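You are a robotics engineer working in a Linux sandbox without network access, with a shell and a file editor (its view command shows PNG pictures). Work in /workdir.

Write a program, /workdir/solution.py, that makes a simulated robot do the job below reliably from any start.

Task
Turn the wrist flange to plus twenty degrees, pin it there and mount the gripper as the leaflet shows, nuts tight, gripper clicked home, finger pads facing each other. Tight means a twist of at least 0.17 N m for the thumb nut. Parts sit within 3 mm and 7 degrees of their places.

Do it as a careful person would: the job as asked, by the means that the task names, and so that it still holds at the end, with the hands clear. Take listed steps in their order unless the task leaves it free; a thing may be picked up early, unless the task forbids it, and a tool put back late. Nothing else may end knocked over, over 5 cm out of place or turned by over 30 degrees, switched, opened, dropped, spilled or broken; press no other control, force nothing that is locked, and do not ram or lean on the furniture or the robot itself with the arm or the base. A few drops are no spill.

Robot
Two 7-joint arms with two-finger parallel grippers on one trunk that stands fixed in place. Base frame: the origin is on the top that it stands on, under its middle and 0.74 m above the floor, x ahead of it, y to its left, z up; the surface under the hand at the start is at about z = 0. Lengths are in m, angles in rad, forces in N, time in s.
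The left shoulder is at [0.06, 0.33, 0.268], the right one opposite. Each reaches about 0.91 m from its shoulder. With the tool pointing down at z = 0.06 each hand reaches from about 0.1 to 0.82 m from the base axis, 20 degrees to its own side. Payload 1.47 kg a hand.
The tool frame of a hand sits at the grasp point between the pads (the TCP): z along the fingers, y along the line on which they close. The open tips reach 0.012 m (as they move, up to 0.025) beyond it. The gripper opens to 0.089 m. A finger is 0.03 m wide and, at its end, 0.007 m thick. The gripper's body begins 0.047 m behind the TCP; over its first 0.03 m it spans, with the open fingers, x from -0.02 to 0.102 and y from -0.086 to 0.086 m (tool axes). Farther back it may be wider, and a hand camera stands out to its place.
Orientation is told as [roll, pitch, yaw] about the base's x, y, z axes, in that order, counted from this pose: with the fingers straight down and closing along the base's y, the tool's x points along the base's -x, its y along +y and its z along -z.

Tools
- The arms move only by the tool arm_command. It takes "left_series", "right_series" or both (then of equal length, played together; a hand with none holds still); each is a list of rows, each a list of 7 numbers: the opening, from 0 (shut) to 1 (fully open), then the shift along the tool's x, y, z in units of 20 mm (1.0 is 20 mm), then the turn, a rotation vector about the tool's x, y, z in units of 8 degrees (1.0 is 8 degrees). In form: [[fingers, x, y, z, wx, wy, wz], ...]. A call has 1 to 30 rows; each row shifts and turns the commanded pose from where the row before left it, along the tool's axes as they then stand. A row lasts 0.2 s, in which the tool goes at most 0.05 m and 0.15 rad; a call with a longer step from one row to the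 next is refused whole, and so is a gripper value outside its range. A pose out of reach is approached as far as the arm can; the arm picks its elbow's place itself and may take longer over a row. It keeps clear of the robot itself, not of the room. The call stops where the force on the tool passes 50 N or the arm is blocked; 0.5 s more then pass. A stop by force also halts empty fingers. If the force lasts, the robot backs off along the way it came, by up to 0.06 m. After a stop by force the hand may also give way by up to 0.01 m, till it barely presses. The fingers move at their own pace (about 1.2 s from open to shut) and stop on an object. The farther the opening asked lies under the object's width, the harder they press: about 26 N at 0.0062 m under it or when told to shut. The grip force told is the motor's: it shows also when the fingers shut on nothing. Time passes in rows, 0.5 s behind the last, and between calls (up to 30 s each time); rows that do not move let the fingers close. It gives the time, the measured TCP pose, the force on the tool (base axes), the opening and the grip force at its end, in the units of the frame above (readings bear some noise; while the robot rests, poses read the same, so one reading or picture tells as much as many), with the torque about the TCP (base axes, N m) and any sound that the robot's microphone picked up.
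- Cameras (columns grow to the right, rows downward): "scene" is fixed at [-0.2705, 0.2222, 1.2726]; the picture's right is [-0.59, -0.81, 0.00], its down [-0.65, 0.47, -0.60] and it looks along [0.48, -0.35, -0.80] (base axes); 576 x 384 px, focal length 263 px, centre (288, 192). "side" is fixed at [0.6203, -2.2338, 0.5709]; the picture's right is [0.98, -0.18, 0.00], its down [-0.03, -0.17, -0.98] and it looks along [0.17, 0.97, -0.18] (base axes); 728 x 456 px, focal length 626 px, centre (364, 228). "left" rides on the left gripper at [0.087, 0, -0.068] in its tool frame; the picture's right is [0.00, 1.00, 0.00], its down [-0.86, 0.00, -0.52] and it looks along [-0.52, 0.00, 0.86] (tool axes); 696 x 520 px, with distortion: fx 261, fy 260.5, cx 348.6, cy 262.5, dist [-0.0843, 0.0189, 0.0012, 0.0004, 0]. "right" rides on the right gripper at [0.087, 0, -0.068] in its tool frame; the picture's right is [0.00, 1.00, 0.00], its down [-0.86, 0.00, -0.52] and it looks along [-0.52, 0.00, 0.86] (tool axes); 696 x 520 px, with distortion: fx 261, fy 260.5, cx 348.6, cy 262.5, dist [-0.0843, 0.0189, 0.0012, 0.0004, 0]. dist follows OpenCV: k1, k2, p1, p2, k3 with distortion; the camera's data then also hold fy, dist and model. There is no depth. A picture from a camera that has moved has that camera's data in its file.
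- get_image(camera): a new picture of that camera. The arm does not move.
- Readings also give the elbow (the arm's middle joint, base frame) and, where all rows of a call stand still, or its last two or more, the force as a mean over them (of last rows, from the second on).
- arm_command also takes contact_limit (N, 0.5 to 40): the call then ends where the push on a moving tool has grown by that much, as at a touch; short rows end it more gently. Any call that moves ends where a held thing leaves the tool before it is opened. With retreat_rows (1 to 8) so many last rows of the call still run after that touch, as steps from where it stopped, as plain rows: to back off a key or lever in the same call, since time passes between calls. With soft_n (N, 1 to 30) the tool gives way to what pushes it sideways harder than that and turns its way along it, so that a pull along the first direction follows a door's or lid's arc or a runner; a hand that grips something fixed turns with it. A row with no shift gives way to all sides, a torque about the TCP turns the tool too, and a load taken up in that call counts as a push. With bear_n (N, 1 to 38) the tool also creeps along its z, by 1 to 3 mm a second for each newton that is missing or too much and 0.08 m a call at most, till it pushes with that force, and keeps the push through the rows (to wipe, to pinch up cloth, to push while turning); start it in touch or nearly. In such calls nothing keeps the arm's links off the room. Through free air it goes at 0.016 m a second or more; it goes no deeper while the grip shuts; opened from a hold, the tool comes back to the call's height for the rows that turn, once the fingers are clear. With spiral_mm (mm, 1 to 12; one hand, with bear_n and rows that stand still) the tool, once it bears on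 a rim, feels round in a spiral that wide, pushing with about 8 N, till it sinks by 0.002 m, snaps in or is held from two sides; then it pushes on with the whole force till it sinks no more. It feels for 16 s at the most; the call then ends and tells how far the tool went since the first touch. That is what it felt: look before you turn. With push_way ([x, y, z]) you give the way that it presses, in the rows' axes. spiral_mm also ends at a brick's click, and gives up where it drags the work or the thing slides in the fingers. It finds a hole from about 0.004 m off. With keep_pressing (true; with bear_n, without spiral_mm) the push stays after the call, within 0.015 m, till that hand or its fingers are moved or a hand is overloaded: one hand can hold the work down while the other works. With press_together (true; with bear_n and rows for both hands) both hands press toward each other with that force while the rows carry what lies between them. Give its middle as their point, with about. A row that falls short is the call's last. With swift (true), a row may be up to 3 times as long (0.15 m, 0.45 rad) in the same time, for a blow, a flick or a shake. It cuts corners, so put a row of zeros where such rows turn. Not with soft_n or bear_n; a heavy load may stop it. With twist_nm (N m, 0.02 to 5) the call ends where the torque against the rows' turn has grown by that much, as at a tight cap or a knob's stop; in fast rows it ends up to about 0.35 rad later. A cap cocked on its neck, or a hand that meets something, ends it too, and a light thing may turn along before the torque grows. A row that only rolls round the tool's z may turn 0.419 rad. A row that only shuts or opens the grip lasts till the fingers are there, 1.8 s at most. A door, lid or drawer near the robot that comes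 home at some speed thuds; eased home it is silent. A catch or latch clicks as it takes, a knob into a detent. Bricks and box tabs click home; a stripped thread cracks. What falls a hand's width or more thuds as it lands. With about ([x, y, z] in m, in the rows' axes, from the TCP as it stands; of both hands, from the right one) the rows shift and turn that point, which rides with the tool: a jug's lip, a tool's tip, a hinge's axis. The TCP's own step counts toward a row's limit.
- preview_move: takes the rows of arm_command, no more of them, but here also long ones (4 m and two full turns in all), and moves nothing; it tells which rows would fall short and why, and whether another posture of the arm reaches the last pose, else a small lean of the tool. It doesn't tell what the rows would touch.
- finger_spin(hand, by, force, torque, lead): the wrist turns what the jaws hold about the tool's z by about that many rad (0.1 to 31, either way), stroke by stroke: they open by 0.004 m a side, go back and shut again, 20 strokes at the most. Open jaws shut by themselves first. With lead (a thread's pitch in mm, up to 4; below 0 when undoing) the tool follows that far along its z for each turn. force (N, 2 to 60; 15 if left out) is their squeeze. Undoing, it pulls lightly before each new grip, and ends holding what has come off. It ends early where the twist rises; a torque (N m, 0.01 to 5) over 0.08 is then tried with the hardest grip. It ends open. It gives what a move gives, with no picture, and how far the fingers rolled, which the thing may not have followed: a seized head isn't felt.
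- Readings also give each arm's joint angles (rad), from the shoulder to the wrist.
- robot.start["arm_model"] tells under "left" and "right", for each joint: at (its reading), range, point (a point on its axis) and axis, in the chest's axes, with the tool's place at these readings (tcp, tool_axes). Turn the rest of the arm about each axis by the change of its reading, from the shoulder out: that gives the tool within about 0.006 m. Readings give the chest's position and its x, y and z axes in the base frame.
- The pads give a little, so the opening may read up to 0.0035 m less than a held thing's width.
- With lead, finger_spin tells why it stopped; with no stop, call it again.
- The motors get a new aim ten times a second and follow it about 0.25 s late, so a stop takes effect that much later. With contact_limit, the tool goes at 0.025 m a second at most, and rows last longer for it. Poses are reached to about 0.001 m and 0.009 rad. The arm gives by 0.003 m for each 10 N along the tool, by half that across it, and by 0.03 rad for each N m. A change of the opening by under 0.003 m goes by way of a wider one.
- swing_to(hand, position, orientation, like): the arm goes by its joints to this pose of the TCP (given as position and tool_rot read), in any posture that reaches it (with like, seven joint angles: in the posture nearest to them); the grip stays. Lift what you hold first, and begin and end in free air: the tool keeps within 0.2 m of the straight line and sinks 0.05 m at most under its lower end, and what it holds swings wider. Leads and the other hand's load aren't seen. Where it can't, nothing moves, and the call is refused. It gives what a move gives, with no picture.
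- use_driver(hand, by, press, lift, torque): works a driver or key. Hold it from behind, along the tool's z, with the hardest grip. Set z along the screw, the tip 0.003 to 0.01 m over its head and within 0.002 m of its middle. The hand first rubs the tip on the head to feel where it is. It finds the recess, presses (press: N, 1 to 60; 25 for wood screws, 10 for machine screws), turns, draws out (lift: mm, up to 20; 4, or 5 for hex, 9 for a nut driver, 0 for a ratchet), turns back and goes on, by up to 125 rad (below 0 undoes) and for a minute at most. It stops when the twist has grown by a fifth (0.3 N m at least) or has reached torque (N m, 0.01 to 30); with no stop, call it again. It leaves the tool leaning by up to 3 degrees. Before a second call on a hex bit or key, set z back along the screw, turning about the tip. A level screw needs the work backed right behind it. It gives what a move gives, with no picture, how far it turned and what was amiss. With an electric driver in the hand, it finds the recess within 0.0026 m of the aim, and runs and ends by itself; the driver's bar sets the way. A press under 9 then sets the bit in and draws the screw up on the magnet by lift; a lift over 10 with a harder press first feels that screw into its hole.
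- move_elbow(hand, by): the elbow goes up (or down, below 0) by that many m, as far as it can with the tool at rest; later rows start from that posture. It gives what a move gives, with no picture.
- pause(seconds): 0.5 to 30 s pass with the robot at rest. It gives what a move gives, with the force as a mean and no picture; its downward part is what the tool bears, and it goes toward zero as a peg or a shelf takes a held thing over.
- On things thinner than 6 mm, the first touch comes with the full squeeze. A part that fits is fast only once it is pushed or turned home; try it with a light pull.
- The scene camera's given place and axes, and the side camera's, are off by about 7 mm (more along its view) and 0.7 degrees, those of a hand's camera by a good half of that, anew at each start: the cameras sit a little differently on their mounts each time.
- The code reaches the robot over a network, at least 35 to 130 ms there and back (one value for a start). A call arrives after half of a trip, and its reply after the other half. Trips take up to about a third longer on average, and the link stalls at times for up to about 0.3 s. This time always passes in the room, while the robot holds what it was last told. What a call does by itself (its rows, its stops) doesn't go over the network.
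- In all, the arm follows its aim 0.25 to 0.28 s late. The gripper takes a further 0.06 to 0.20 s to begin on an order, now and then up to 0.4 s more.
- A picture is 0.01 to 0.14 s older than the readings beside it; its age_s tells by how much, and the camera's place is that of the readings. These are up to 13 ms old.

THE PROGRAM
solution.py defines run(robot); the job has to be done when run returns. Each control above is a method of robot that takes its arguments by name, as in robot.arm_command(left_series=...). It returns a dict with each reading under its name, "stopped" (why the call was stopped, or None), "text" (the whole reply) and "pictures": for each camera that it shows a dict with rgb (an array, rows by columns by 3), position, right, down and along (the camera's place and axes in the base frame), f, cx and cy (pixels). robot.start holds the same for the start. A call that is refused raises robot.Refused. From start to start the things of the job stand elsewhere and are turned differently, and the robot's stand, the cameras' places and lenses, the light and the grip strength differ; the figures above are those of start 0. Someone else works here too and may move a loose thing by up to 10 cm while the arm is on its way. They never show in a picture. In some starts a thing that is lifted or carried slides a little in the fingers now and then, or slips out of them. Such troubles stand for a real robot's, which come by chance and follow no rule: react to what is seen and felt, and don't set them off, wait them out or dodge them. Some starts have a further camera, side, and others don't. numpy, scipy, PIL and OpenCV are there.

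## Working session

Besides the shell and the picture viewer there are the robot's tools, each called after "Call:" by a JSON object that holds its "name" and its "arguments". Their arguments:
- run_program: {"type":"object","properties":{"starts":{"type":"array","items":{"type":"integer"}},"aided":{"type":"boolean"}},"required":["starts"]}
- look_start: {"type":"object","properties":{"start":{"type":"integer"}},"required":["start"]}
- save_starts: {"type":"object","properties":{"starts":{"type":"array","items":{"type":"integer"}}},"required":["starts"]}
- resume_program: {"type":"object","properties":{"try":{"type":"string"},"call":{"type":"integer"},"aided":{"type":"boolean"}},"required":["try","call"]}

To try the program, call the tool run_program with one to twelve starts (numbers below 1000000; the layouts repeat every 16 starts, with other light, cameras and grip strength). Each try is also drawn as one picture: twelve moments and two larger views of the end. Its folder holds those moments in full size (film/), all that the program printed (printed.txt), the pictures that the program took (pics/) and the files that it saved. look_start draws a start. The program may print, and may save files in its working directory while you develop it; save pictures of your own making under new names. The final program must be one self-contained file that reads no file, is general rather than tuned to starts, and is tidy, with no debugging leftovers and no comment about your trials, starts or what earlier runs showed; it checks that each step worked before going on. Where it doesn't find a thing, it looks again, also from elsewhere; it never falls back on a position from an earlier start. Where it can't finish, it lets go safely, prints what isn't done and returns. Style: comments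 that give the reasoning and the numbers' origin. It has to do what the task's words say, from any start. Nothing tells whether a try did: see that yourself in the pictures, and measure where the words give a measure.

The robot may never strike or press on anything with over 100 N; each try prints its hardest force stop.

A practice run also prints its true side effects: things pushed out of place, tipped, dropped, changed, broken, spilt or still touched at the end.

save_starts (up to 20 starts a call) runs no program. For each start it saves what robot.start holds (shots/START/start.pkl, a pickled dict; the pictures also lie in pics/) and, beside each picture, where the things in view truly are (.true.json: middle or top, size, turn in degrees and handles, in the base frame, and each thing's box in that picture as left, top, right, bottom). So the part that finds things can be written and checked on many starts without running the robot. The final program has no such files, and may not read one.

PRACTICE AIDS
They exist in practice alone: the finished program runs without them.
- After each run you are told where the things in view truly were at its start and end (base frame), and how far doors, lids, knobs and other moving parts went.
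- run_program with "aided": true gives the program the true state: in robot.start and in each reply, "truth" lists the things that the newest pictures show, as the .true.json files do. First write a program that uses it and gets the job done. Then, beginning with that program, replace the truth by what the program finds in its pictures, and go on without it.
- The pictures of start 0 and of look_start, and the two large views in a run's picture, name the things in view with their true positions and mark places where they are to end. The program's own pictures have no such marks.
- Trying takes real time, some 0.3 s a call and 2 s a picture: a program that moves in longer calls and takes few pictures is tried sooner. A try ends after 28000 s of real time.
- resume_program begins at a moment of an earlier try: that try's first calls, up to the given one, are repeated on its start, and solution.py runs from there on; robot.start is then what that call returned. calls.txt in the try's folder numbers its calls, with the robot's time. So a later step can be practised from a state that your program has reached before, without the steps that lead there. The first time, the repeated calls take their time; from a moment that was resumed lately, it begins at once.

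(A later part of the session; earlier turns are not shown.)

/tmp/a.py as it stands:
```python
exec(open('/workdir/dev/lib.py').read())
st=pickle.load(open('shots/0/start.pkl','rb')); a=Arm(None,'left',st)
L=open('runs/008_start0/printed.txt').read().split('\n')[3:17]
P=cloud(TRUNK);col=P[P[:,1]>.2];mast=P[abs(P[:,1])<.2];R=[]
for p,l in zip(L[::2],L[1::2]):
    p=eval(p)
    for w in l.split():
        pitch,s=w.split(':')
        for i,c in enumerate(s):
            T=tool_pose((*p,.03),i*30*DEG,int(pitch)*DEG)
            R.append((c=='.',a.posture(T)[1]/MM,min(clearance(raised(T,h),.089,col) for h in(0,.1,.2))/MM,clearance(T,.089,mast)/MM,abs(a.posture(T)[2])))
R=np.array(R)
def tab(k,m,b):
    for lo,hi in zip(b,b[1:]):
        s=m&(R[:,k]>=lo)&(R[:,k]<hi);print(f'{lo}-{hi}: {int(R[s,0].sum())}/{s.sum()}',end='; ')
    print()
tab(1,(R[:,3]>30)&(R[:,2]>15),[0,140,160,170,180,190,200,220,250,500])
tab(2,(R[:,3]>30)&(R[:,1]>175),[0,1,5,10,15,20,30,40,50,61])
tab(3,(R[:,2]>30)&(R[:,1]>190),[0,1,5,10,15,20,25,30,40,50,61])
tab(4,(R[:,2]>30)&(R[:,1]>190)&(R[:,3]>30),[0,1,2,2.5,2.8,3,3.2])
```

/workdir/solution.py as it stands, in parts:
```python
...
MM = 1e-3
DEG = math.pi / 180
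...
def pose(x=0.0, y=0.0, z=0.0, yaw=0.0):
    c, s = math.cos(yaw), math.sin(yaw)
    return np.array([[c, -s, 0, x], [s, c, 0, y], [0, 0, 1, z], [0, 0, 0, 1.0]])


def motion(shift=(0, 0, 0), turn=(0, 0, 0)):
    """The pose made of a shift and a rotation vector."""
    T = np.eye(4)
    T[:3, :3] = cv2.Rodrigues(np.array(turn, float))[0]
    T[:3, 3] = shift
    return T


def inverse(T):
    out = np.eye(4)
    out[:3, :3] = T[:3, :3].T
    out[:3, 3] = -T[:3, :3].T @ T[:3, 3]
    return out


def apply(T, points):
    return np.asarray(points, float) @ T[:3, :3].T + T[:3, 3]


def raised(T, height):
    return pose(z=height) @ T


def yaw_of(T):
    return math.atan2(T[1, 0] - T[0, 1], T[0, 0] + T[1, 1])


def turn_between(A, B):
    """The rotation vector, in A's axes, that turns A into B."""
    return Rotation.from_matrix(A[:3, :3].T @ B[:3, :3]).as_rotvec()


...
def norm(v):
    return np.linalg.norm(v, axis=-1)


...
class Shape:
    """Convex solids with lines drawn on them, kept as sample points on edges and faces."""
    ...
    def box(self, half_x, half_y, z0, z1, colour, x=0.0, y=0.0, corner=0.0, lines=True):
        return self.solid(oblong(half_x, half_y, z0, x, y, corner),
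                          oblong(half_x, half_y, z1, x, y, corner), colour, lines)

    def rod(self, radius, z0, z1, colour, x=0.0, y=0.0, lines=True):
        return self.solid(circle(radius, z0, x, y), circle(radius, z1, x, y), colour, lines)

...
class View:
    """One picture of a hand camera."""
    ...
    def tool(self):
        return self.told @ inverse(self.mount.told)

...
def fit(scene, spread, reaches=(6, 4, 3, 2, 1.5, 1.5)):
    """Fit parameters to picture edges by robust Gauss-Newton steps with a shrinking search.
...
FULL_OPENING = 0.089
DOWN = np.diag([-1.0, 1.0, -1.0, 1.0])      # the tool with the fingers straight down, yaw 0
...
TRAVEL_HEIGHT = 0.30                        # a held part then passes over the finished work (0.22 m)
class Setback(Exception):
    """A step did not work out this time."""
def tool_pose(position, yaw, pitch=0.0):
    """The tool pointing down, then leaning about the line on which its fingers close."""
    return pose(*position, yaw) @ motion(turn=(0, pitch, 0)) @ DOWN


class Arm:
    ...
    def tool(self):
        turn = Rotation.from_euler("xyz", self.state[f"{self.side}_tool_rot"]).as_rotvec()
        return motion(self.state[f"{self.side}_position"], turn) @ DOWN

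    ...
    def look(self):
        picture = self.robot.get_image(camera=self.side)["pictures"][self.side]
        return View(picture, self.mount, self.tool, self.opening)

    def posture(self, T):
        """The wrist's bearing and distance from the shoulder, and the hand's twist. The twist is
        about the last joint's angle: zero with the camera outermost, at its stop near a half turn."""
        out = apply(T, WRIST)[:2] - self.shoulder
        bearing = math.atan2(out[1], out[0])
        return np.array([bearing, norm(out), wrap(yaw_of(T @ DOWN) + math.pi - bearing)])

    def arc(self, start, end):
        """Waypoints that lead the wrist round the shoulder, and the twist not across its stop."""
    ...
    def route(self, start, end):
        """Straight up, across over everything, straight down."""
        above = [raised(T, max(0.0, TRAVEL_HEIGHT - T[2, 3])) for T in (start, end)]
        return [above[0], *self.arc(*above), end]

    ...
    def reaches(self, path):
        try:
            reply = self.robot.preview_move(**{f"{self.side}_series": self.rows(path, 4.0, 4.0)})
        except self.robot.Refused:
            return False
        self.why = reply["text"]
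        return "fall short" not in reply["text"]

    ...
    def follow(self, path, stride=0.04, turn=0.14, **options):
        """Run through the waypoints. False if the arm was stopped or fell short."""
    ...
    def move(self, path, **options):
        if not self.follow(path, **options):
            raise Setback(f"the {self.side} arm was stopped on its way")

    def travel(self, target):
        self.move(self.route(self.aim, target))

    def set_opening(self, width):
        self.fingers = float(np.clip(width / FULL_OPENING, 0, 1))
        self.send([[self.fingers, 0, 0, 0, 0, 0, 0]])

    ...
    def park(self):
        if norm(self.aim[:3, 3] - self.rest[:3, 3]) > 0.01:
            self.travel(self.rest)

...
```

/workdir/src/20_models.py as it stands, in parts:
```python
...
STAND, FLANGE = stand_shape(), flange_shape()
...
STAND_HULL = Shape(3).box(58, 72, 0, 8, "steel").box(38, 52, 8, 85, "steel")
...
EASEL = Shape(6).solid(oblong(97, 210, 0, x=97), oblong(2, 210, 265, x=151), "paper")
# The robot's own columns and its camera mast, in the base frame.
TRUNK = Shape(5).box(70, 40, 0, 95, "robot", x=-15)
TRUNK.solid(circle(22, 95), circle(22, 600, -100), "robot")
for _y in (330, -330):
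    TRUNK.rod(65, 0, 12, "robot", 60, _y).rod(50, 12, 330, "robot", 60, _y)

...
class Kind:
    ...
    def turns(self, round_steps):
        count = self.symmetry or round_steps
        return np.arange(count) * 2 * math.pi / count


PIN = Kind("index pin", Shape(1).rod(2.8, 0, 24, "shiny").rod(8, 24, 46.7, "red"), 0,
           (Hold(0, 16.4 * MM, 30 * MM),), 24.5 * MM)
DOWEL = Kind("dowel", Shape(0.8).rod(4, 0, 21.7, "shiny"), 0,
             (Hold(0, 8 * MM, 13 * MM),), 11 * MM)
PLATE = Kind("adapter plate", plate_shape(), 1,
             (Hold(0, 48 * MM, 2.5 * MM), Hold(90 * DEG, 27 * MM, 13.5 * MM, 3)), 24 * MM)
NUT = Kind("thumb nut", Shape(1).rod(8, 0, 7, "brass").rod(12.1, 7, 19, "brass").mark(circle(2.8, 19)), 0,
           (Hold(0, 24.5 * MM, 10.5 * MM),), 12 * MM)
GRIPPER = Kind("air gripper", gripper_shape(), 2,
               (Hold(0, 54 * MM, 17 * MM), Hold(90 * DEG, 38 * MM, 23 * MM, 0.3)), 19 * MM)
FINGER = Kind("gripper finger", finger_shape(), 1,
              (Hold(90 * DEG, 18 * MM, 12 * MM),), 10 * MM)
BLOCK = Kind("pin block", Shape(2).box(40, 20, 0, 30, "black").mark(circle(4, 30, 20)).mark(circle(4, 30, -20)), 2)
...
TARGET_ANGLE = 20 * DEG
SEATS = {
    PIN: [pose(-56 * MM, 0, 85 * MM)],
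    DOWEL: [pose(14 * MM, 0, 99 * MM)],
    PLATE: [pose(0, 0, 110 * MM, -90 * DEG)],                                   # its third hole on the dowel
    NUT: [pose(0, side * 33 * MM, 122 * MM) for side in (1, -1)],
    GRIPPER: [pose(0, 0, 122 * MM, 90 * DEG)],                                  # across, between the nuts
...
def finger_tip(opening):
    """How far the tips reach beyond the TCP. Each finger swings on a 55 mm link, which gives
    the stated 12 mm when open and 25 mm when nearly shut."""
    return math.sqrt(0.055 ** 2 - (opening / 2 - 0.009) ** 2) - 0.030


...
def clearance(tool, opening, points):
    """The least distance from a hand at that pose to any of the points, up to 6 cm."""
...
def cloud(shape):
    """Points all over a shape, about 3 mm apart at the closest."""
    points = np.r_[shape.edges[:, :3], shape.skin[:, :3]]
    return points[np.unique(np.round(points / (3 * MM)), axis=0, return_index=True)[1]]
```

```bash
cd /workdir; python3 - <<'E'
s=open('src/20_models.py').read()
s=s.replace('''# The robot's own columns and its camera mast, in the base frame.
TRUNK = Shape(5).box(70, 40, 0, 95, "robot", x=-15)''','''# The robot's camera mast and its columns (base frame), with the berth that it gives them.
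TRUNK = Shape(5).box(67, 37, 0, 92, "robot", x=-15)''')
s=s.replace('''TRUNK.rod(65, 0, 12, "robot", 60, _y).rod(50, 12, 330, "robot", 60, _y)''','''TRUNK.rod(64, 0, 330, "robot", 60, _y)''')
open('src/20_models.py','w').write(s)
E
cat > src/60_job.py <<'E'

@dataclass(eq=False)
class Thing:
    kind: Kind
    pose: np.ndarray
    mounted: bool = False


@dataclass(eq=False)
class Plan:
    arm: Arm
    hold: Hold
    grip: np.ndarray        # the tool's pose in the part's axes
    seat: np.ndarray        # the part's pose at the end


FINGER_GAP = 6 * MM
MIN_CLEARANCE = 1.0 * MM


def grips(kind):
    """All grips of an upright part, as (hold, the tool's pose in the part's axes, lean)."""
    for hold in kind.holds:
        for yaw in kind.turns(24) if kind.symmetry == 0 else (0, math.pi):
            for lean in np.array([0, 15, -15, 30, -30, 45, -45, 60, -60]) * DEG:
                # A leaning pad touches the floor with a corner, so the part is held near that.
                touch = 0.0 if lean == 0 else -math.copysign(8 * MM, lean)
                height = hold.floor + 7 * MM * abs(math.sin(lean))
                yield hold, (tool_pose((0, 0, height), hold.yaw + yaw, lean)
                             @ motion((-touch, 0, -finger_tip(hold.width)))), abs(lean)


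class Job:
    def __init__(self, robot):
        self.robot = robot
        self.arms = [Arm(robot, side, robot.start) for side in ("left", "right")]
        self.views = [View(robot.start["pictures"][arm.side], arm.mount, arm.tool, arm.opening)
                      for arm in self.arms if arm.side in robot.start["pictures"]]
        self.stand = self.easel = None
        self.stand_for = {}
        self.angle = 0.0
        self.things = []

    def flange(self, arm):
        return self.stand_for[arm] @ pose(yaw=self.angle)

    def use(self, arm):
        for other in self.arms:
            if other is not arm:
                other.park()
        return arm

    def survey(self, arm):
        self.use(arm).fingers = 1.0
        for x, y, yaw in ((0.33, 0.42, 180), (0.34, 0.22, 180), (0.34, 0.05, 160), (0.19, 0.13, 95)):
            arm.travel(tool_pose((x, arm.sign * y, TRAVEL_HEIGHT), arm.sign * yaw * DEG))
            self.views.append(arm.look())

    def calibrate(self, arm):
        self.use(arm).fingers = 1.0
        views = []
        bearing = arm.posture(self.stand @ DOWN)[0]
        for twist, back, height in ((-120, 0.02, 0.18), (-60, 0.05, 0.17), (0, 0.0, 0.19), (60, 0.05, 0.17), (120, 0.02, 0.18)):
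            T = tool_pose((*self.stand[:2, 3], height), bearing + math.pi + twist * DEG) @ motion((-back, 0, 0))
            arm.move(arm.arc(arm.aim, T) if views else arm.route(arm.aim, T))
            views.append(arm.look())
        self.views += views

        def scene(x):
            arm.mount.error = motion(x[:3], x[3:6])
            stand = self.stand @ pose(x[6], x[7], 0, x[8])
            flange = stand @ pose(yaw=self.angle + x[9])
            return [term for view in views for term in ((view, STAND, stand, [(FLANGE, flange)]), (view, FLANGE, flange, []))]
        x, support = fit(scene, [4 * MM] * 3 + [0.4 * DEG] * 3 + [5 * MM, 5 * MM, 3 * DEG, 3 * DEG], (16, 12, 9, 6, 4, 3, 2, 1.5, 1.5))
        self.stand = self.stand_for[arm] = self.stand @ pose(x[6], x[7], 0, x[8])
        self.angle += x[9]
        log("calib", arm.side, x[:3] / MM, x[3:6] / DEG, self.stand[:2, 3] / MM, yaw_of(self.stand) / DEG, self.angle / DEG, support)

    def blockers(self, but=None):
        return [(STAND, self.stand), (FLANGE, self.stand @ pose(yaw=self.angle))] + [
            (t.kind.shape, t.pose) for t in self.things if t is not but]

    def obstacles(self, but=None):
        placed = [(STAND_HULL, self.stand), (EASEL, self.easel), (TRUNK, np.eye(4))] + self.blockers(but)[1:]
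        return np.concatenate([apply(T, cloud(shape)) for shape, T in placed])

    def refine(self, thing, views):
        blockers = self.blockers(thing)
        x, support = fit(lambda x: [(v, thing.kind.shape, thing.pose @ pose(x[0], x[1], 0, x[2]), blockers) for v in views],
                         [5 * MM, 5 * MM, (10 if thing.kind.symmetry else 0.01) * DEG])
        thing.pose = thing.pose @ pose(x[0], x[1], 0, x[2])
        log("refine", thing.kind.name, x[:2] / MM, x[2] / DEG, thing.pose[:2, 3] / MM, support)

    def strain(self, arm, tool, opening, points):
        """How awkward a pose of the hand is; infinite if it is out of the question."""
        _, distance, twist = arm.posture(tool)
        if not 0.17 < distance < 0.66 or abs(twist) > 2.9:
            return math.inf
        room = clearance(tool, opening, points)
        if room < MIN_CLEARANCE:
            return math.inf
        return (8 * MM / room + distance + 40 * max(0, 0.2 - distance) + 10 * max(0, distance - 0.5)
                + 0.1 * abs(twist) + 3 * max(0, abs(twist) - 2.4))

    def plan(self, thing, seats):
        kind, points, options = thing.kind, self.obstacles(thing), []
        for arm in self.arms:
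            places = {}
            for hold, grip, lean in grips(kind):
                opening = hold.width + 2 * FINGER_GAP
                cost = hold.cost + 3 * lean + self.strain(arm, thing.pose @ grip, opening, points)
                if cost == math.inf or (kind is NUT and lean):
                    continue
                best = []
                for seat, turn in itertools.product(seats, kind.turns(24)):
                    end = self.flange(arm) @ seat @ pose(yaw=turn)
                    key = (np.round(end @ grip, 4) + 0.0).tobytes()
                    if key not in places:
                        places[key] = self.strain(arm, end @ grip, opening, points)
                    best.append((cost + places[key], Plan(arm, hold, grip, end)))
                options.append(min(best, key=lambda o: o[0]))
        options = sorted((o for o in options if o[0] < math.inf), key=lambda o: o[0])
        for cost, plan in options[:20]:
            arm, pick = self.use(plan.arm), thing.pose @ plan.grip
            ok = arm.reaches(arm.route(arm.aim, pick) + arm.route(pick, plan.seat @ plan.grip))
            log("plan", kind.name, len(options), arm.side, cost, "yaw", yaw_of(pick @ DOWN) / DEG, yaw_of(plan.seat @ plan.grip @ DOWN) / DEG, "lean", math.acos(-pick[2, 2]) / DEG, ok or arm.why)
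            if ok:
                return plan
        raise Setback(f"no grip of the {kind.name} is in reach")

    def settle(self, arm, target, tolerance=0.3 * MM):
        for _ in range(6):
            miss = target[:3, 3] - arm.tool[:3, 3]
            if norm(miss * (1, 1, 0.4)) < tolerance:
                break
            arm.move([motion(miss * 0.8) @ arm.aim])
        log("settle", _, (target[:3, 3] - arm.tool[:3, 3]) / MM)

    def turn_flange(self):
        arm = self.use(self.arms[0 if self.stand[1, 3] > -0.05 else 1])
        def on_tab(angle):
            return self.stand_for[arm] @ pose(yaw=angle) @ tool_pose((-62 * MM, 0, 99 * MM + finger_tip(18 * MM)), math.pi)
        arm.fingers = 32 * MM / FULL_OPENING
        arm.travel(on_tab(self.angle))
        arm.set_opening(0)
        arm.move([on_tab(a) for a in np.linspace(self.angle, TARGET_ANGLE, 11)[1:]])
        self.settle(arm, on_tab(TARGET_ANGLE))
        arm.set_opening(30 * MM)
        arm.move([raised(arm.aim, 0.05)])
        arm.set_opening(1)
        view = arm.look()
        x, support = fit(lambda x: [(view, FLANGE, self.stand_for[arm] @ pose(yaw=TARGET_ANGLE + x[0]), [])], [3 * DEG])
        self.angle = TARGET_ANGLE + x[0]
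        log("angle", self.angle / DEG, support)

    def in_hand(self, arm, kind, grip):
        view = arm.look()
        def held(x):
            return view.tool @ motion((x[0], x[1], x[2]), (0, x[3], x[4])) @ inverse(grip)
        for spread in ([3 * MM, 0.3 * MM, 3 * MM, 3 * DEG, 1 * DEG], [3 * MM, 0.3 * MM, 0.01 * MM, 0.01 * DEG, 1 * DEG]):
            x, support = fit(lambda x: [(view, kind.shape, held(x), [])], spread)
            log("in hand", x[:3] / MM, x[3:] / DEG, support)
        return grip

    def mount(self, thing, seats):
        kind = thing.kind
        plan = self.plan(thing, seats)
        arm, grip = plan.arm, plan.grip
        arm.fingers = (plan.hold.width + 2 * FINGER_GAP) / FULL_OPENING
        top = kind.shape.skin[:, 2].max()
        arm.travel(raised(thing.pose @ grip, 0.12))
        views = [arm.look()]
        self.refine(thing, views)
        arm.move([raised(thing.pose @ grip, top - plan.hold.floor + 15 * MM)])
        self.refine(thing, [arm.look()])
        arm.move([raised(thing.pose @ grip, top - plan.hold.floor + 5 * MM), thing.pose @ grip], contact_limit=8)
        self.settle(arm, thing.pose @ grip)
        self.refine(thing, [arm.look()])
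        arm.set_opening(0)
        held = inverse(arm.tool) @ thing.pose
        grip = inverse(motion((held[0, 3], 0, held[2, 3]), turn_between(np.eye(4), inverse(grip))))
        self.in_hand(arm, kind, grip)
        arm.move([raised(arm.aim, 0.02)], stride=0.005)
        end = plan.seat @ grip
        arm.travel(raised(end, kind.entry + 0.03))
        self.in_hand(arm, kind, grip)
        arm.move([raised(end, kind.entry + 0.004)])
        self.settle(arm, raised(end, kind.entry + 0.004))
        bottom = raised(arm.aim, -kind.entry - 0.004 - 0.006)
        for limit in (4,) if kind is NUT else (6, 12, 25):
            arm.follow([bottom], stride=0.002, contact_limit=limit)
            log("push", limit, (arm.tool - end)[:3, 3] / MM, arm.force, truth(kind))
        if kind is NUT:
            arm.look()
            for _ in range(4):
                arm.state = self.robot.finger_spin(hand=arm.side, by=31, lead=1.0, torque=0.25)
                log("spin", (arm.tool - end)[:3, 3] / MM, arm.force, truth(kind))
                if arm.state["stopped"]:
                    break
            arm.aim = arm.tool
        arm.set_opening(plan.hold.width + 2 * FINGER_GAP)
        arm.move([raised(arm.aim, top - plan.hold.floor + 0.015)])
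        thing.pose, thing.mounted = plan.seat, True
        arm.set_opening(1)
        self.refine(thing, [arm.look()])
        log("done", truth(kind))

    def work(self):
        for arm in self.arms:
            self.survey(arm)
            if self.stand is None:
                self.find_stand()
            self.calibrate(arm)
        self.find_things()
        self.turn_flange()
        for kind, seats in SEATS.items():
            for seat, thing in zip(seats, [t for t in self.things if t.kind is kind]):
                self.mount(thing, [seat])
        for arm in self.arms:
            arm.park()

E
cat > src/90_run.py <<'E'

def run(robot):
    Job(robot).work()
E
cat > dev/debug.py <<'E'


# ---- development harness ----
import pickle, time
np.set_printoptions(precision=2,suppress=True,linewidth=200)
_D={'truth':{}, 'views':[], 't':0, 'f':None,'n':0}
def log(*a):
    if _D['f'] is None: _D['f']=open('log.txt','w')
    print(f"[{_D['n']} {_D['t']:.0f}s v{len(_D['views'])-1}]",*[round(float(x),2) if isinstance(x,(float,np.floating)) else x for x in a],file=_D['f'],flush=True)
def truth(kind):
    return [(t['centre'],t['yaw'],t['tilt'],t['foot_top_z'][0]) for t in _D['truth'].get(kind.name,[])]
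def _note(r):
    new={}
    for t in r.get('truth') or []: new.setdefault(t['name'],[]).append(t)
    _D['truth'].update(new)
class _Spy:
    def __init__(s,r): s._r=r; s.start=r.start; s.Refused=r.Refused; _note(r.start)
    def __getattr__(s,n):
        def f(**k):
            _D['n']+=1
            r=getattr(s._r,n)(**k); _note(r); _D['t']=r.get('time',_D['t'])
            if n not in('get_image','preview_move'):
                ex=[l for l in r['text'].split('\n') if not l.startswith(('left_','right_','chest','time','stops so','left joints allow','right joints allow')) and 'changed by as much' not in l]
                if ex: log('   >',n,' | '.join(ex)[:500])
            return r
        return f
_vi=View.__init__
def _vinit(s,picture,mount,tool,opening):
    _vi(s,picture,mount,tool,opening); s.no=len(_D['views'])
    _D['views'].append(dict(cam={k:v for k,v in picture.items() if k!='rgb'},png=cv2.imencode('.png',picture['rgb'][:,:,::-1])[1],mount=mount,tool=tool,opening=opening,truth=dict(_D['truth']),call=_D['n']))
View.__init__=_vinit
_run=run
def run(robot):
    t0=time.time();c0=time.process_time()
    try: _run(_Spy(robot))
    finally:
        ms=[]
        for v in _D['views']:
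            if v['mount'] not in ms: ms.append(v['mount'])
            v['error']=v['mount'].error; v['mount']=ms.index(v['mount'])
        pickle.dump(_D['views'],open('views.pk','wb')); log('real',time.time()-t0,'cpu',time.process_time()-c0)
E
cat > dev/aid.py <<'E'

def _T(t): return pose(*t['centre'][:2],t['foot_top_z'][0],t['yaw']*DEG)
def _fs(s):
    s.stand=pose(*_D['truth']['wrist flange'][0]['pivot']); s.easel=_T(_D['truth']['leaflet'][0])@pose(y=-.0975,yaw=90*DEG)
def _ft(s):
    for k in (PIN,DOWEL,PLATE,NUT,GRIPPER,FINGER,BLOCK):
        for t in _D['truth'].get(k.name,[]): s.things.append(Thing(k,_T(t)@pose(y=-.0012*(k is FINGER))))
Job.find_stand=_fs; Job.find_things=_ft
E
cat > mk.sh <<'E'
#!/bin/bash
cd /workdir; cat src/*.py $(for a in "$@"; do echo dev/$a.py; done) > solution.py; python3 -c "import runpy;runpy.run_path('solution.py')" && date
E
chmod +x mk.sh; ./mk.sh debug aid
```

```text
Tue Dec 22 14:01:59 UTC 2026
```

Call:
{"name": "run_program", "arguments": {"starts": [2,0], "aided": true}}

```text
start 2: the program ran to its end; ended at 776 s after 315 calls; force stops 0; side effects: none; picture: runs/009_start2/film.png
truly, at the start (base frame, m): index pin middle [0.278, -0.03, 0.024], turned -15.0 degrees; dowel middle [0.344, 0.259, 0.033], turned -119.0 degrees; adapter plate middle [0.425, 0.123, 0.011], turned 116.0 degrees; gripper finger middle [0.201, -0.156, 0.024], turned -41.0 degrees; gripper finger middle [0.216, -0.044, 0.024], turned 11.0 degrees; thumb nut middle [0.295, -0.183, 0.01], turned 71.0 degrees; thumb nut middle [0.22, 0.005, 0.01], turned 136.0 degrees; air gripper middle [0.268, -0.275, 0.03], turned -64.0 degrees; wrist flange middle [0.277, 0.11, 0.102], turned to -0.0 degrees (shut -45.0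, open 45.0); pin block middle [0.353, 0.276, 0.015], turned -119.0 degrees; leaflet middle [0.595, 0.148, 0.133], turned -90.0 degrees
truly, at the end (base frame, m): index pin middle [0.227, 0.091, 0.109], turned -24.0 degrees; adapter plate middle [0.28, 0.109, 0.12], turned -69.0 degrees; gripper finger middle [0.295, 0.115, 0.195], turned 109.0 degrees; gripper finger middle [0.265, 0.104, 0.195], turned -70.0 degrees; thumb nut middle [0.269, 0.141, 0.13], turned -100.0 degrees; thumb nut middle [0.291, 0.079, 0.13], turned 153.0 degrees; air gripper middle [0.28, 0.109, 0.151], turned 110.0 degrees
truly, parts that move: wrist flange turns from -45 (shut) to 45 (open) degrees: -0 at the start, -0.1 to 20.8 on the way, 20.3 at the end

start 0: the program crashed; ended at 207 s after 144 calls; force stops 0; side effects: none; picture: runs/009_start0/film.png
truly, at the start (base frame, m): index pin middle [0.337, 0.138, 0.024], turned -129.0 degrees; dowel middle [0.27, 0.165, 0.033], turned -109.0 degrees; adapter plate middle [0.095, 0.183, 0.011], turned -6.0 degrees; gripper finger middle [0.193, 0.107, 0.024], turned -105.0 degrees; gripper finger middle [0.318, -0.193, 0.024], turned -137.0 degrees; thumb nut middle [0.371, 0.025, 0.01], turned -166.0 degrees; thumb nut middle [0.209, -0.111, 0.01], turned 178.0 degrees; air gripper middle [0.378, -0.239, 0.03], turned 79.0 degrees; leaflet middle [0.507, 0.078, 0.133], turned -93.0 degrees; wrist flange middle [0.277, 0.01, 0.102], turned to -0.0 degrees (shut -45.0, open 45.0); pin block middle [0.276, 0.183, 0.015], turned -109.0 degrees
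truly, at the end (base frame, m): index pin middle [0.227, -0.009, 0.109], turned -132.0 degrees; dowel middle [0.293, 0.014, 0.11], turned -56.0 degrees; adapter plate middle [0.28, 0.01, 0.12], turned -71.0 degrees; gripper finger middle [0.193, 0.107, 0.024], turned -105.0 degrees; gripper finger middle [0.318, -0.193, 0.024], turned -137.0 degrees; thumb nut middle [0.371, 0.025, 0.01], turned -166.0 degrees; thumb nut middle [0.209, -0.111, 0.01], turned 178.0 degrees; air gripper middle [0.378, -0.239, 0.03], turned 79.0 degrees; wrist flange middle [0.277, 0.009, 0.102], turned to 19.4 degrees (shut -45.0, open 45.0); pin block middle [0.276, 0.183, 0.015], turned -109.0 degrees; leaflet middle [0.507, 0.078, 0.133], turned -93.0 degrees
truly, parts that move: wrist flange turns from -45 (shut) to 45 (open) degrees: -0 at the start, -0.7 to 20.2 on the way, 19.4 at the end
Traceback (most recent call last):
  File "solution.py", line 886, in run
    try: _run(_Spy(robot))
         ~~~~^^^^^^^^^^^^^
  File "solution.py", line 851, in run
    Job(robot).work()
    ~~~~~~~~~~~~~~~^^
  File "solution.py", line 845, in work
    self.mount(thing, [seat])
    ~~~~~~~~~~^^^^^^^^^^^^^^^
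  File "solution.py", line 794, in mount
    plan = self.plan(thing, seats)
  File "solution.py", line 756, in plan
    raise Setback(f"no grip of the {kind.name} is in reach")
<run_path>.Setback: no grip of the thumb nut is in reach
```

```bash
cd /workdir; ls runs; cut -c1-400 runs/009_start2/log.txt
```

```text
002_start0
003_start0
004_start0
005_start0
006_start0
007_start0
008_start0
009_start0
009_start2
[20 34s v10] calib left [3.14 3.6  2.57] [ 0.09 -0.01 -0.32] [279.43 109.94] 0.09 -0.02 0.83
[39 65s v19] calib right [ 1.64  1.59 -1.68] [-0.12 -1.17  1.01] [280.2  109.65] -1.12 0.16 0.76
[50 90s v19] settle 5 [0.5  0.04 0.2 ]
[54 95s v20] angle 19.76 0.8
[55 95s v20] plan index pin 265 left 2.56 yaw 135.0 124.85 lean 0.0 True
[57 103s v21] refine index pin [ 0.09 -0.59] 0.0 [277.93 -30.59] 0.77
[59 104s v22] refine index pin [-0.37  0.23] 0.0 [277.63 -30.27] 0.67
[66 111s v22] settle 5 [0.33 0.03 0.09]
[67 111s v23] refine index pin [ 0.12 -0.13] 0.0 [277.71 -30.42] 0.63
[69 112s v24] in hand [-4.39 -0.09  2.45] [ 4.42 -0.04] 0.54
[69 112s v24] in hand [-0.47 -0.09  0.  ] [-0. -0.] 0.49
[72 117s v25] in hand [-2.33  0.05 -0.05] [3.95 0.01] 0.61
[72 117s v25] in hand [-0.57 -0.01  0.  ] [-0.   -0.01] 0.54
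[75 120s v25] settle 2 [ 0.01  0.02 -0.3 ]
[76 123s v25] push 6 [ 0.39 -0.52  6.9 ] [-0.4 -0.5  1.5] [([0.227, 0.09, 0.116], -25.0, 1, 0.092)]
[77 125s v25] push 12 [ 0.89 -1.02  6.6 ] [ 1.4 -1.4 -0.4] [([0.228, 0.09, 0.115], -25.0, 2, 0.091)]
[78 127s v25] push 25 [ 0.99 -1.32  0.2 ] [-0.8  2.  11.4] [([0.228, 0.09, 0.109], -25.0, 2, 0.085)]
[82 131s v26] refine index pin [0.99 0.13] 0.0 [227.71  90.62] 0.5
[82 131s v26] done [([0.227, 0.091, 0.109], -25.0, 0, 0.085)]
[83 131s v26] plan dowel 205 left 6.78 yaw 166.0 139.85 lean 0.0 True
[85 137s v27] refine dowel [0.66 0.11] -0.0 [343.77 258.37] 0.88
[87 138s v28] refine dowel [ 0.26 -0.97] -0.0 [342.8  258.61] 0.8
[94 145s v28] settle 5 [ 0.1  -0.79 -0.03]
[95 145s v29] refine dowel [-0.29 -0.21] -0.0 [342.76 258.96] 0.69
[97 147s v30] in hand [-0.86  0.07  0.31] [1.16 0.01] 0.66
[97 147s v30] in hand [-0.17  0.04 -0.  ] [0. 0.] 0.62
[100 152s v31] in hand [-0.6   0.06  0.5 ] [-1.46  0.  ] 0.58
[100 152s v31] in hand [-1.09  0.04  0.  ] [-0.  0.] 0.49
[107 157s v31] settle 5 [ 0.24  0.51 -0.1 ]
[108 159s v31] push 6 [-0.04  0.49  7.7 ] [ 0.4 -0.3  0.1] [([0.293, 0.115, 0.118], -145.0, 0, 0.107)]
[109 162s v31] push 12 [ 0.26 -0.11  0.  ] [-0.3  0.2  1.4] [([0.293, 0.114, 0.11], -146.0, 1, 0.099)]
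[110 163s v31] push 25 [ 0.66 -0.51 -0.7 ] [-2.8  7.1 11.4] [([0.293, 0.114, 0.11], -146.0, 2, 0.099)]
[114 167s v32] refine dowel [ 0.71 -0.4 ] -0.0 [291.79 114.62] 0.48
[114 167s v32] done [([0.293, 0.115, 0.11], -146.0, 0, 0.099)]
[115 167s v32] plan adapter plate 27 left 4.19 yaw -64.0 109.85 lean 0.0 True
[117 174s v33] refine adapter plate [0.24 1.03] 0.09 [423.97 122.76] 0.82
[119 175s v34] refine adapter plate [-0.46 -0.58] -0.01 [424.69 122.6 ] 0.78
[126 182s v34] settle 5 [ 0.19 -0.2   0.22]
[127 182s v35] refine adapter plate [-0.54  0.17] -0.01 [424.77 122.04] 0.67
[129 184s v36] in hand [ 0.05  0.08 -0.7 ] [0.48 0.14] 0.8
[129 184s v36] in hand [-0.3  -0.04 -0.  ] [-0.  0.] 0.75
[133 194s v37] in hand [ 0.01  0.24 -0.65] [0.56 0.1 ] 0.72
[133 194s v37] in hand [-0.26  0.16 -0.  ] [0.   0.08] 0.69
[140 200s v37] settle 5 [0.01 0.43 0.5 ]
[141 204s v37] push 6 [ 0.09  0.47 -1.1 ] [0. 0. 0.] [([0.28, 0.11, 0.12], -70.0, 0, 0.109)]
[142 205s v37] push 12 [ 0.39  0.37 -1.2 ] [-0.6  0.7  0.8] [([0.28, 0.109, 0.12], -70.0, 0, 0.109)]
[143 207s v37] push 25 [ 0.39  0.37 -1.2 ] [-3.1  3.7 11.2] [([0.28, 0.109, 0.12], -70.0, 0, 0.109)]
[147 210s v38] refine adapter plate [0.82 0.06] 0.25 [279.76 109.19] 0.7
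[147 210s v38] done [([0.28, 0.109, 0.12], -70.0, 0, 0.109)]
[149 217s v38] plan thumb nut 44 right 1.96 yaw -139.0 -86.35 lean 0.0 True
[151 223s v39] refine thumb nut [-0.17  1.02] 0.0 [ 293.98 -182.83] 0.83
[153 224s v40] refine thumb nut [-0.12 -0.  ] -0.0 [ 293.95 -182.95] 0.68
[160 231s v40] settle 5 [0.55 0.05 0.4 ]
[161 231s v41] refine thumb nut [-0.61  0.79] -0.0 [ 293.   -183.27] 0.62
[163 232s v42] in hand [-1.61 -0.39  2.93] [-2.94  0.16] 0.73
[163 232s v42] in hand [ 0.09 -0.36  0.  ] [0.   0.11] 0.67
[166 238s v43] in hand [-1.35 -0.5   2.23] [-1.74  0.19] 0.83
[166 238s v43] in hand [ 0.3  -0.34  0.  ] [-0.    0.12] 0.69
[173 244s v43] settle 5 [0.35 0.12 0.4 ]
[174 246s v43] push 4 [-0.55 -0.32  9.  ] [-0.3  0.1 -0.1] [([0.269, 0.142, 0.141], 124.0, 1, 0.131), ([0.22, 0.005, 0.01], 136.0, 0, 0.0)]
[176 314s v44]    > finger_spin fingers rolled: 19.373 | strokes: 7
[176 314s v44] spin [-1.35 -2.02  6.3 ] [0.5 0.6 0.8] [([0.268, 0.141, 0.134], 99.0, 0, 0.125), ([0.22, 0.005, 0.01], 136.0, 0, 0.0)]
[177 381s v44]    > finger_spin fingers rolled: 15.533 | strokes: 6
[177 381s v44] spin [-1.65 -1.92  4.8 ] [ 0.1 -0.2  0. ] [([0.268, 0.141, 0.132], -71.0, 0, 0.122), ([0.22, 0.005, 0.01], 136.0, 0, 0.0)]
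[178 430s v44]    > finger_spin fingers rolled: 6.999 | strokes: 5 | stopped: the twist at the wrist rose to the torque asked for
[178 430s v44] spin [-0.55 -1.62  3.7 ] [0.2 0.6 0.6] [([0.269, 0.141, 0.13], -101.0, 0, 0.121), ([0.22, 0.005, 0.01], 136.0, 0, 0.0)]
[182 433s v45] refine thumb nut [0.88 0.74] 0.0 [268.54 141.24] 0.8
[182 433s v45] done [([0.269, 0.141, 0.13], -101.0, 0, 0.121), ([0.22, 0.005, 0.01], 136.0, 0, 0.0)]
[185 444s v45] plan thumb nut 12 left 2.12 yaw 91.0 124.85 lean 0.0 True
[187 451s v46] refine thumb nut [0.32 0.44] -0.0 [219.47   4.9 ] 0.83
[189 452s v47] refine thumb nut [-0.03  0.28] 0.0 [219.3    4.68] 0.68
[196 459s v47] settle 5 [0.5  0.48 0.  ]
[197 459s v48] refine thumb nut [ 0.35 -0.21] 0.0 [219.19   5.07] 0.7
[199 460s v49] in hand [-1.26  0.03  1.9 ] [-3.59  0.  ] 0.57
[199 460s v49] in hand [-1.8  -0.01  0.  ] [ 0.   -0.01] 0.5
[202 466s v50] in hand [-2.19 -0.01  2.92] [-3.94 -0.  ] 0.71
[202 466s v50] in hand [-1.98  0.12  0.  ] [-0.   -0.02] 0.59
[209 472s v50] settle 5 [ 0.43 -0.25  0.5 ]
[210 474s v50] push 4 [0.27 0.05 5.2 ] [ 0.   0.1 -0.5] [([0.269, 0.141, 0.13], -102.0, 0, 0.121), ([0.291, 0.079, 0.137], 170.0, 0, 0.127)]
[212 536s v51]    > finger_spin fingers rolled: 18.326 | strokes: 7
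[212 536s v51] spin [-0.33  0.95  1.9 ] [-0.5  0.  -0.6] [([0.269, 0.141, 0.13], -101.0, 0, 0.121), ([0.291, 0.079, 0.134], -160.0, 0, 0.124)]
[213 597s v51]    > finger_spin fingers rolled: 15.708 | strokes: 6
[213 597s v51] spin [-0.03  0.75 -1.5 ] [-0.4  0.3 -0.4] [([0.269, 0.141, 0.13], -101.0, 0, 0.121), ([0.291, 0.079, 0.131], 22.0, 0, 0.122)]
[214 632s v51]    > finger_spin fingers rolled: 4.189 | strokes: 4 | stopped: the twist at the wrist rose to the torque asked for
[214 632s v51] spin [-0.23  0.95 -2.5 ] [-0.1  0.4 -0.1] [([0.269, 0.141, 0.13], -101.0, 0, 0.121), ([0.291, 0.079, 0.13], 152.0, 0, 0.121)]
[218 635s v52] refine thumb nut [-0.46  0.35] -0.0 [291.03  78.48] 0.71
[218 635s v52] done [([0.269, 0.141, 0.13], -101.0, 0, 0.121), ([0.291, 0.079, 0.13], 152.0, 0, 0.121)]
[220 642s v52] plan air gripper 33 right 1.69 yaw 116.0 -71.35 lean 0.0 True
[222 646s v53] refine air gripper [ 0.12 -0.12] -0.32 [ 267.95 -275.16] 0.76
[224 648s v54] refine air gripper [-0.19 -0.18] 0.23 [ 267.7  -275.06] 0.65
[231 656s v54] settle 5 [-0.5   0.44 -0.73]
[232 656s v55] refine air gripper [-0.55  0.32] -0.44 [ 267.75 -274.43] 0.66
[234 658s v56] in hand [ 0.45 -0.48 -0.53] [-0.82  0.88] 0.67
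[234 658s v56] in hand [-0.07 -0.44 -0.  ] [-0.    0.88] 0.65
[238 668s v57] in hand [-0.08 -0.53 -0.62] [0.41 0.72] 0.62
[238 668s v57] in hand [-0.47 -0.48 -0.  ] [0.   0.72] 0.57
[245 674s v57] settle 5 [ 0.48 -0.6  -0.01]
[246 676s v57] push 6 [-0.28  0.    6.61] [ 0.2 -0.3 -2.3] [([0.28, 0.11, 0.159], 109.0, 0, 0.128)]
[247 678s v57] push 12 [0.02 0.1  6.61] [ 0.6  0.2 -2.5] [([0.28, 0.11, 0.159], 109.0, 0, 0.128)]
[248 680s v57] push 25 [0.02 0.9  4.11] [ -4.  -10.   17.6] [([0.28, 0.111, 0.158], 109.0, 1, 0.127)]
[252 684s v58] refine air gripper [-1.51  0.87] -0.68 [279.86 107.94] 0.69
[252 684s v58] done [([0.28, 0.109, 0.152], 109.0, 0, 0.122)]
[253 684s v58] plan gripper finger 17 right 1.97 yaw -131.0 18.65 lean 0.0 True
[255 688s v59] refine gripper finger [-0.31 -0.46] -0.8 [ 199.67 -157.05] 0.49
[257 689s v60] refine gripper finger [-0.13 -0.62] 0.4 [ 199.17 -157.43] 0.46
[264 697s v60] settle 5 [ 0.67  0.47 -0.2 ]
[265 697s v61] refine gripper finger [ 0.03 -0.36] 0.02 [ 198.95 -157.72] 0.47
[267 698s v62] in hand [-0.33 -0.03  0.55] [0.34 0.31] 0.28
[267 698s v62] in hand [ 0.27 -0.03  0.  ] [-0.    0.27] 0.28
[270 707s v63] in hand [-2.91 -0.09  2.76] [3.33 0.31] 0.51
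[270 707s v63] in hand [ 0.42 -0.11 -0.  ] [ 0.   -0.14] 0.29
[277 713s v63] settle 5 [-0.6   0.18 -0.3 ]
[278 715s v63]    > arm_command heard: snap
[278 715s v63] push 6 [ 1.4   0.62 -0.8 ] [0.2 0.5 0.5] [([0.295, 0.115, 0.195], 109.0, 0, 0.171), ([0.216, -0.044, 0.024], 11.0, 0, 0.0)]
[279 716s v63] push 12 [ 1.3   0.62 -0.8 ] [ 0.7 -1.5  6.8] [([0.295, 0.115, 0.195], 109.0, 0, 0.171), ([0.216, -0.044, 0.024], 11.0, 0, 0.0)]
[280 717s v63] push 25 [ 1.2   0.62 -0.8 ] [ 1.8 -1.3  5.7] [([0.295, 0.115, 0.195], 109.0, 0, 0.171), ([0.216, -0.044, 0.024], 11.0, 0, 0.0)]
[284 722s v64] refine gripper finger [-1.12 -0.26] -5.96 [296.91 114.1 ] 0.51
[284 722s v64] done [([0.295, 0.115, 0.195], 109.0, 0, 0.171), ([0.216, -0.044, 0.024], 11.0, 0, 0.0)]
[287 731s v64] plan gripper finger 13 left 1.93 yaw 101.0 19.85 lean 0.0 True
[289 739s v65] refine gripper finger [-0.24  0.47] -1.33 [215.91 -44.76] 0.7
[291 740s v66] refine gripper finger [-0.22  0.32] 1.0 [215.64 -44.49] 0.73
[298 748s v66] settle 5 [-0.46 -0.49 -0.8 ]
[299 748s v67] refine gripper finger [0.03 0.08] 0.09 [215.65 -44.4 ] 0.65
[301 749s v68] in hand [ 2.39  0.08 -2.46] [-1.44  0.03] 0.56
[301 749s v68] in hand [-0.94  0.   -0.  ] [0.   0.03] 0.34
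[304 755s v69] in hand [ 7.36  0.04 -5.26] [-5.76  0.08] 0.72
[304 755s v69] in hand [ 0.14 -0.    0.  ] [-0.   -0.26] 0.31
[306 757s v69] settle 1 [-0.05 -0.16 -0.3 ]
[307 760s v69] push 6 [ 1.05  0.06 -0.9 ] [ 1.2 -0.4  0.8] [([0.295, 0.115, 0.195], 109.0, 0, 0.171), ([0.265, 0.104, 0.195], -70.0, 0, 0.171)]
[308 762s v69]    > arm_command heard: pop
[308 762s v69] push 12 [ 0.75  0.26 -1.  ] [ 1.3 -1.1  0.2] [([0.294, 0.115, 0.195], 109.0, 0, 0.171), ([0.265, 0.105, 0.195], -70.0, 0, 0.171)]
[309 763s v69]    > arm_command heard: snap
[309 763s v69] push 25 [ 1.65 -0.54 -1.1 ] [-3.   3.7 13.2] [([0.295, 0.115, 0.195], 109.0, 0, 0.171), ([0.265, 0.104, 0.195], -70.0, 0, 0.171)]
[313 768s v70] refine gripper finger [ 0.82 -0.4 ] -1.0 [263.34 103.26] 0.68
[313 768s v70] done [([0.295, 0.115, 0.195], 109.0, 0, 0.171), ([0.265, 0.104, 0.195], -70.0, 0, 0.171)]
[315 776s v70] real 985.83 cpu 17.8
```

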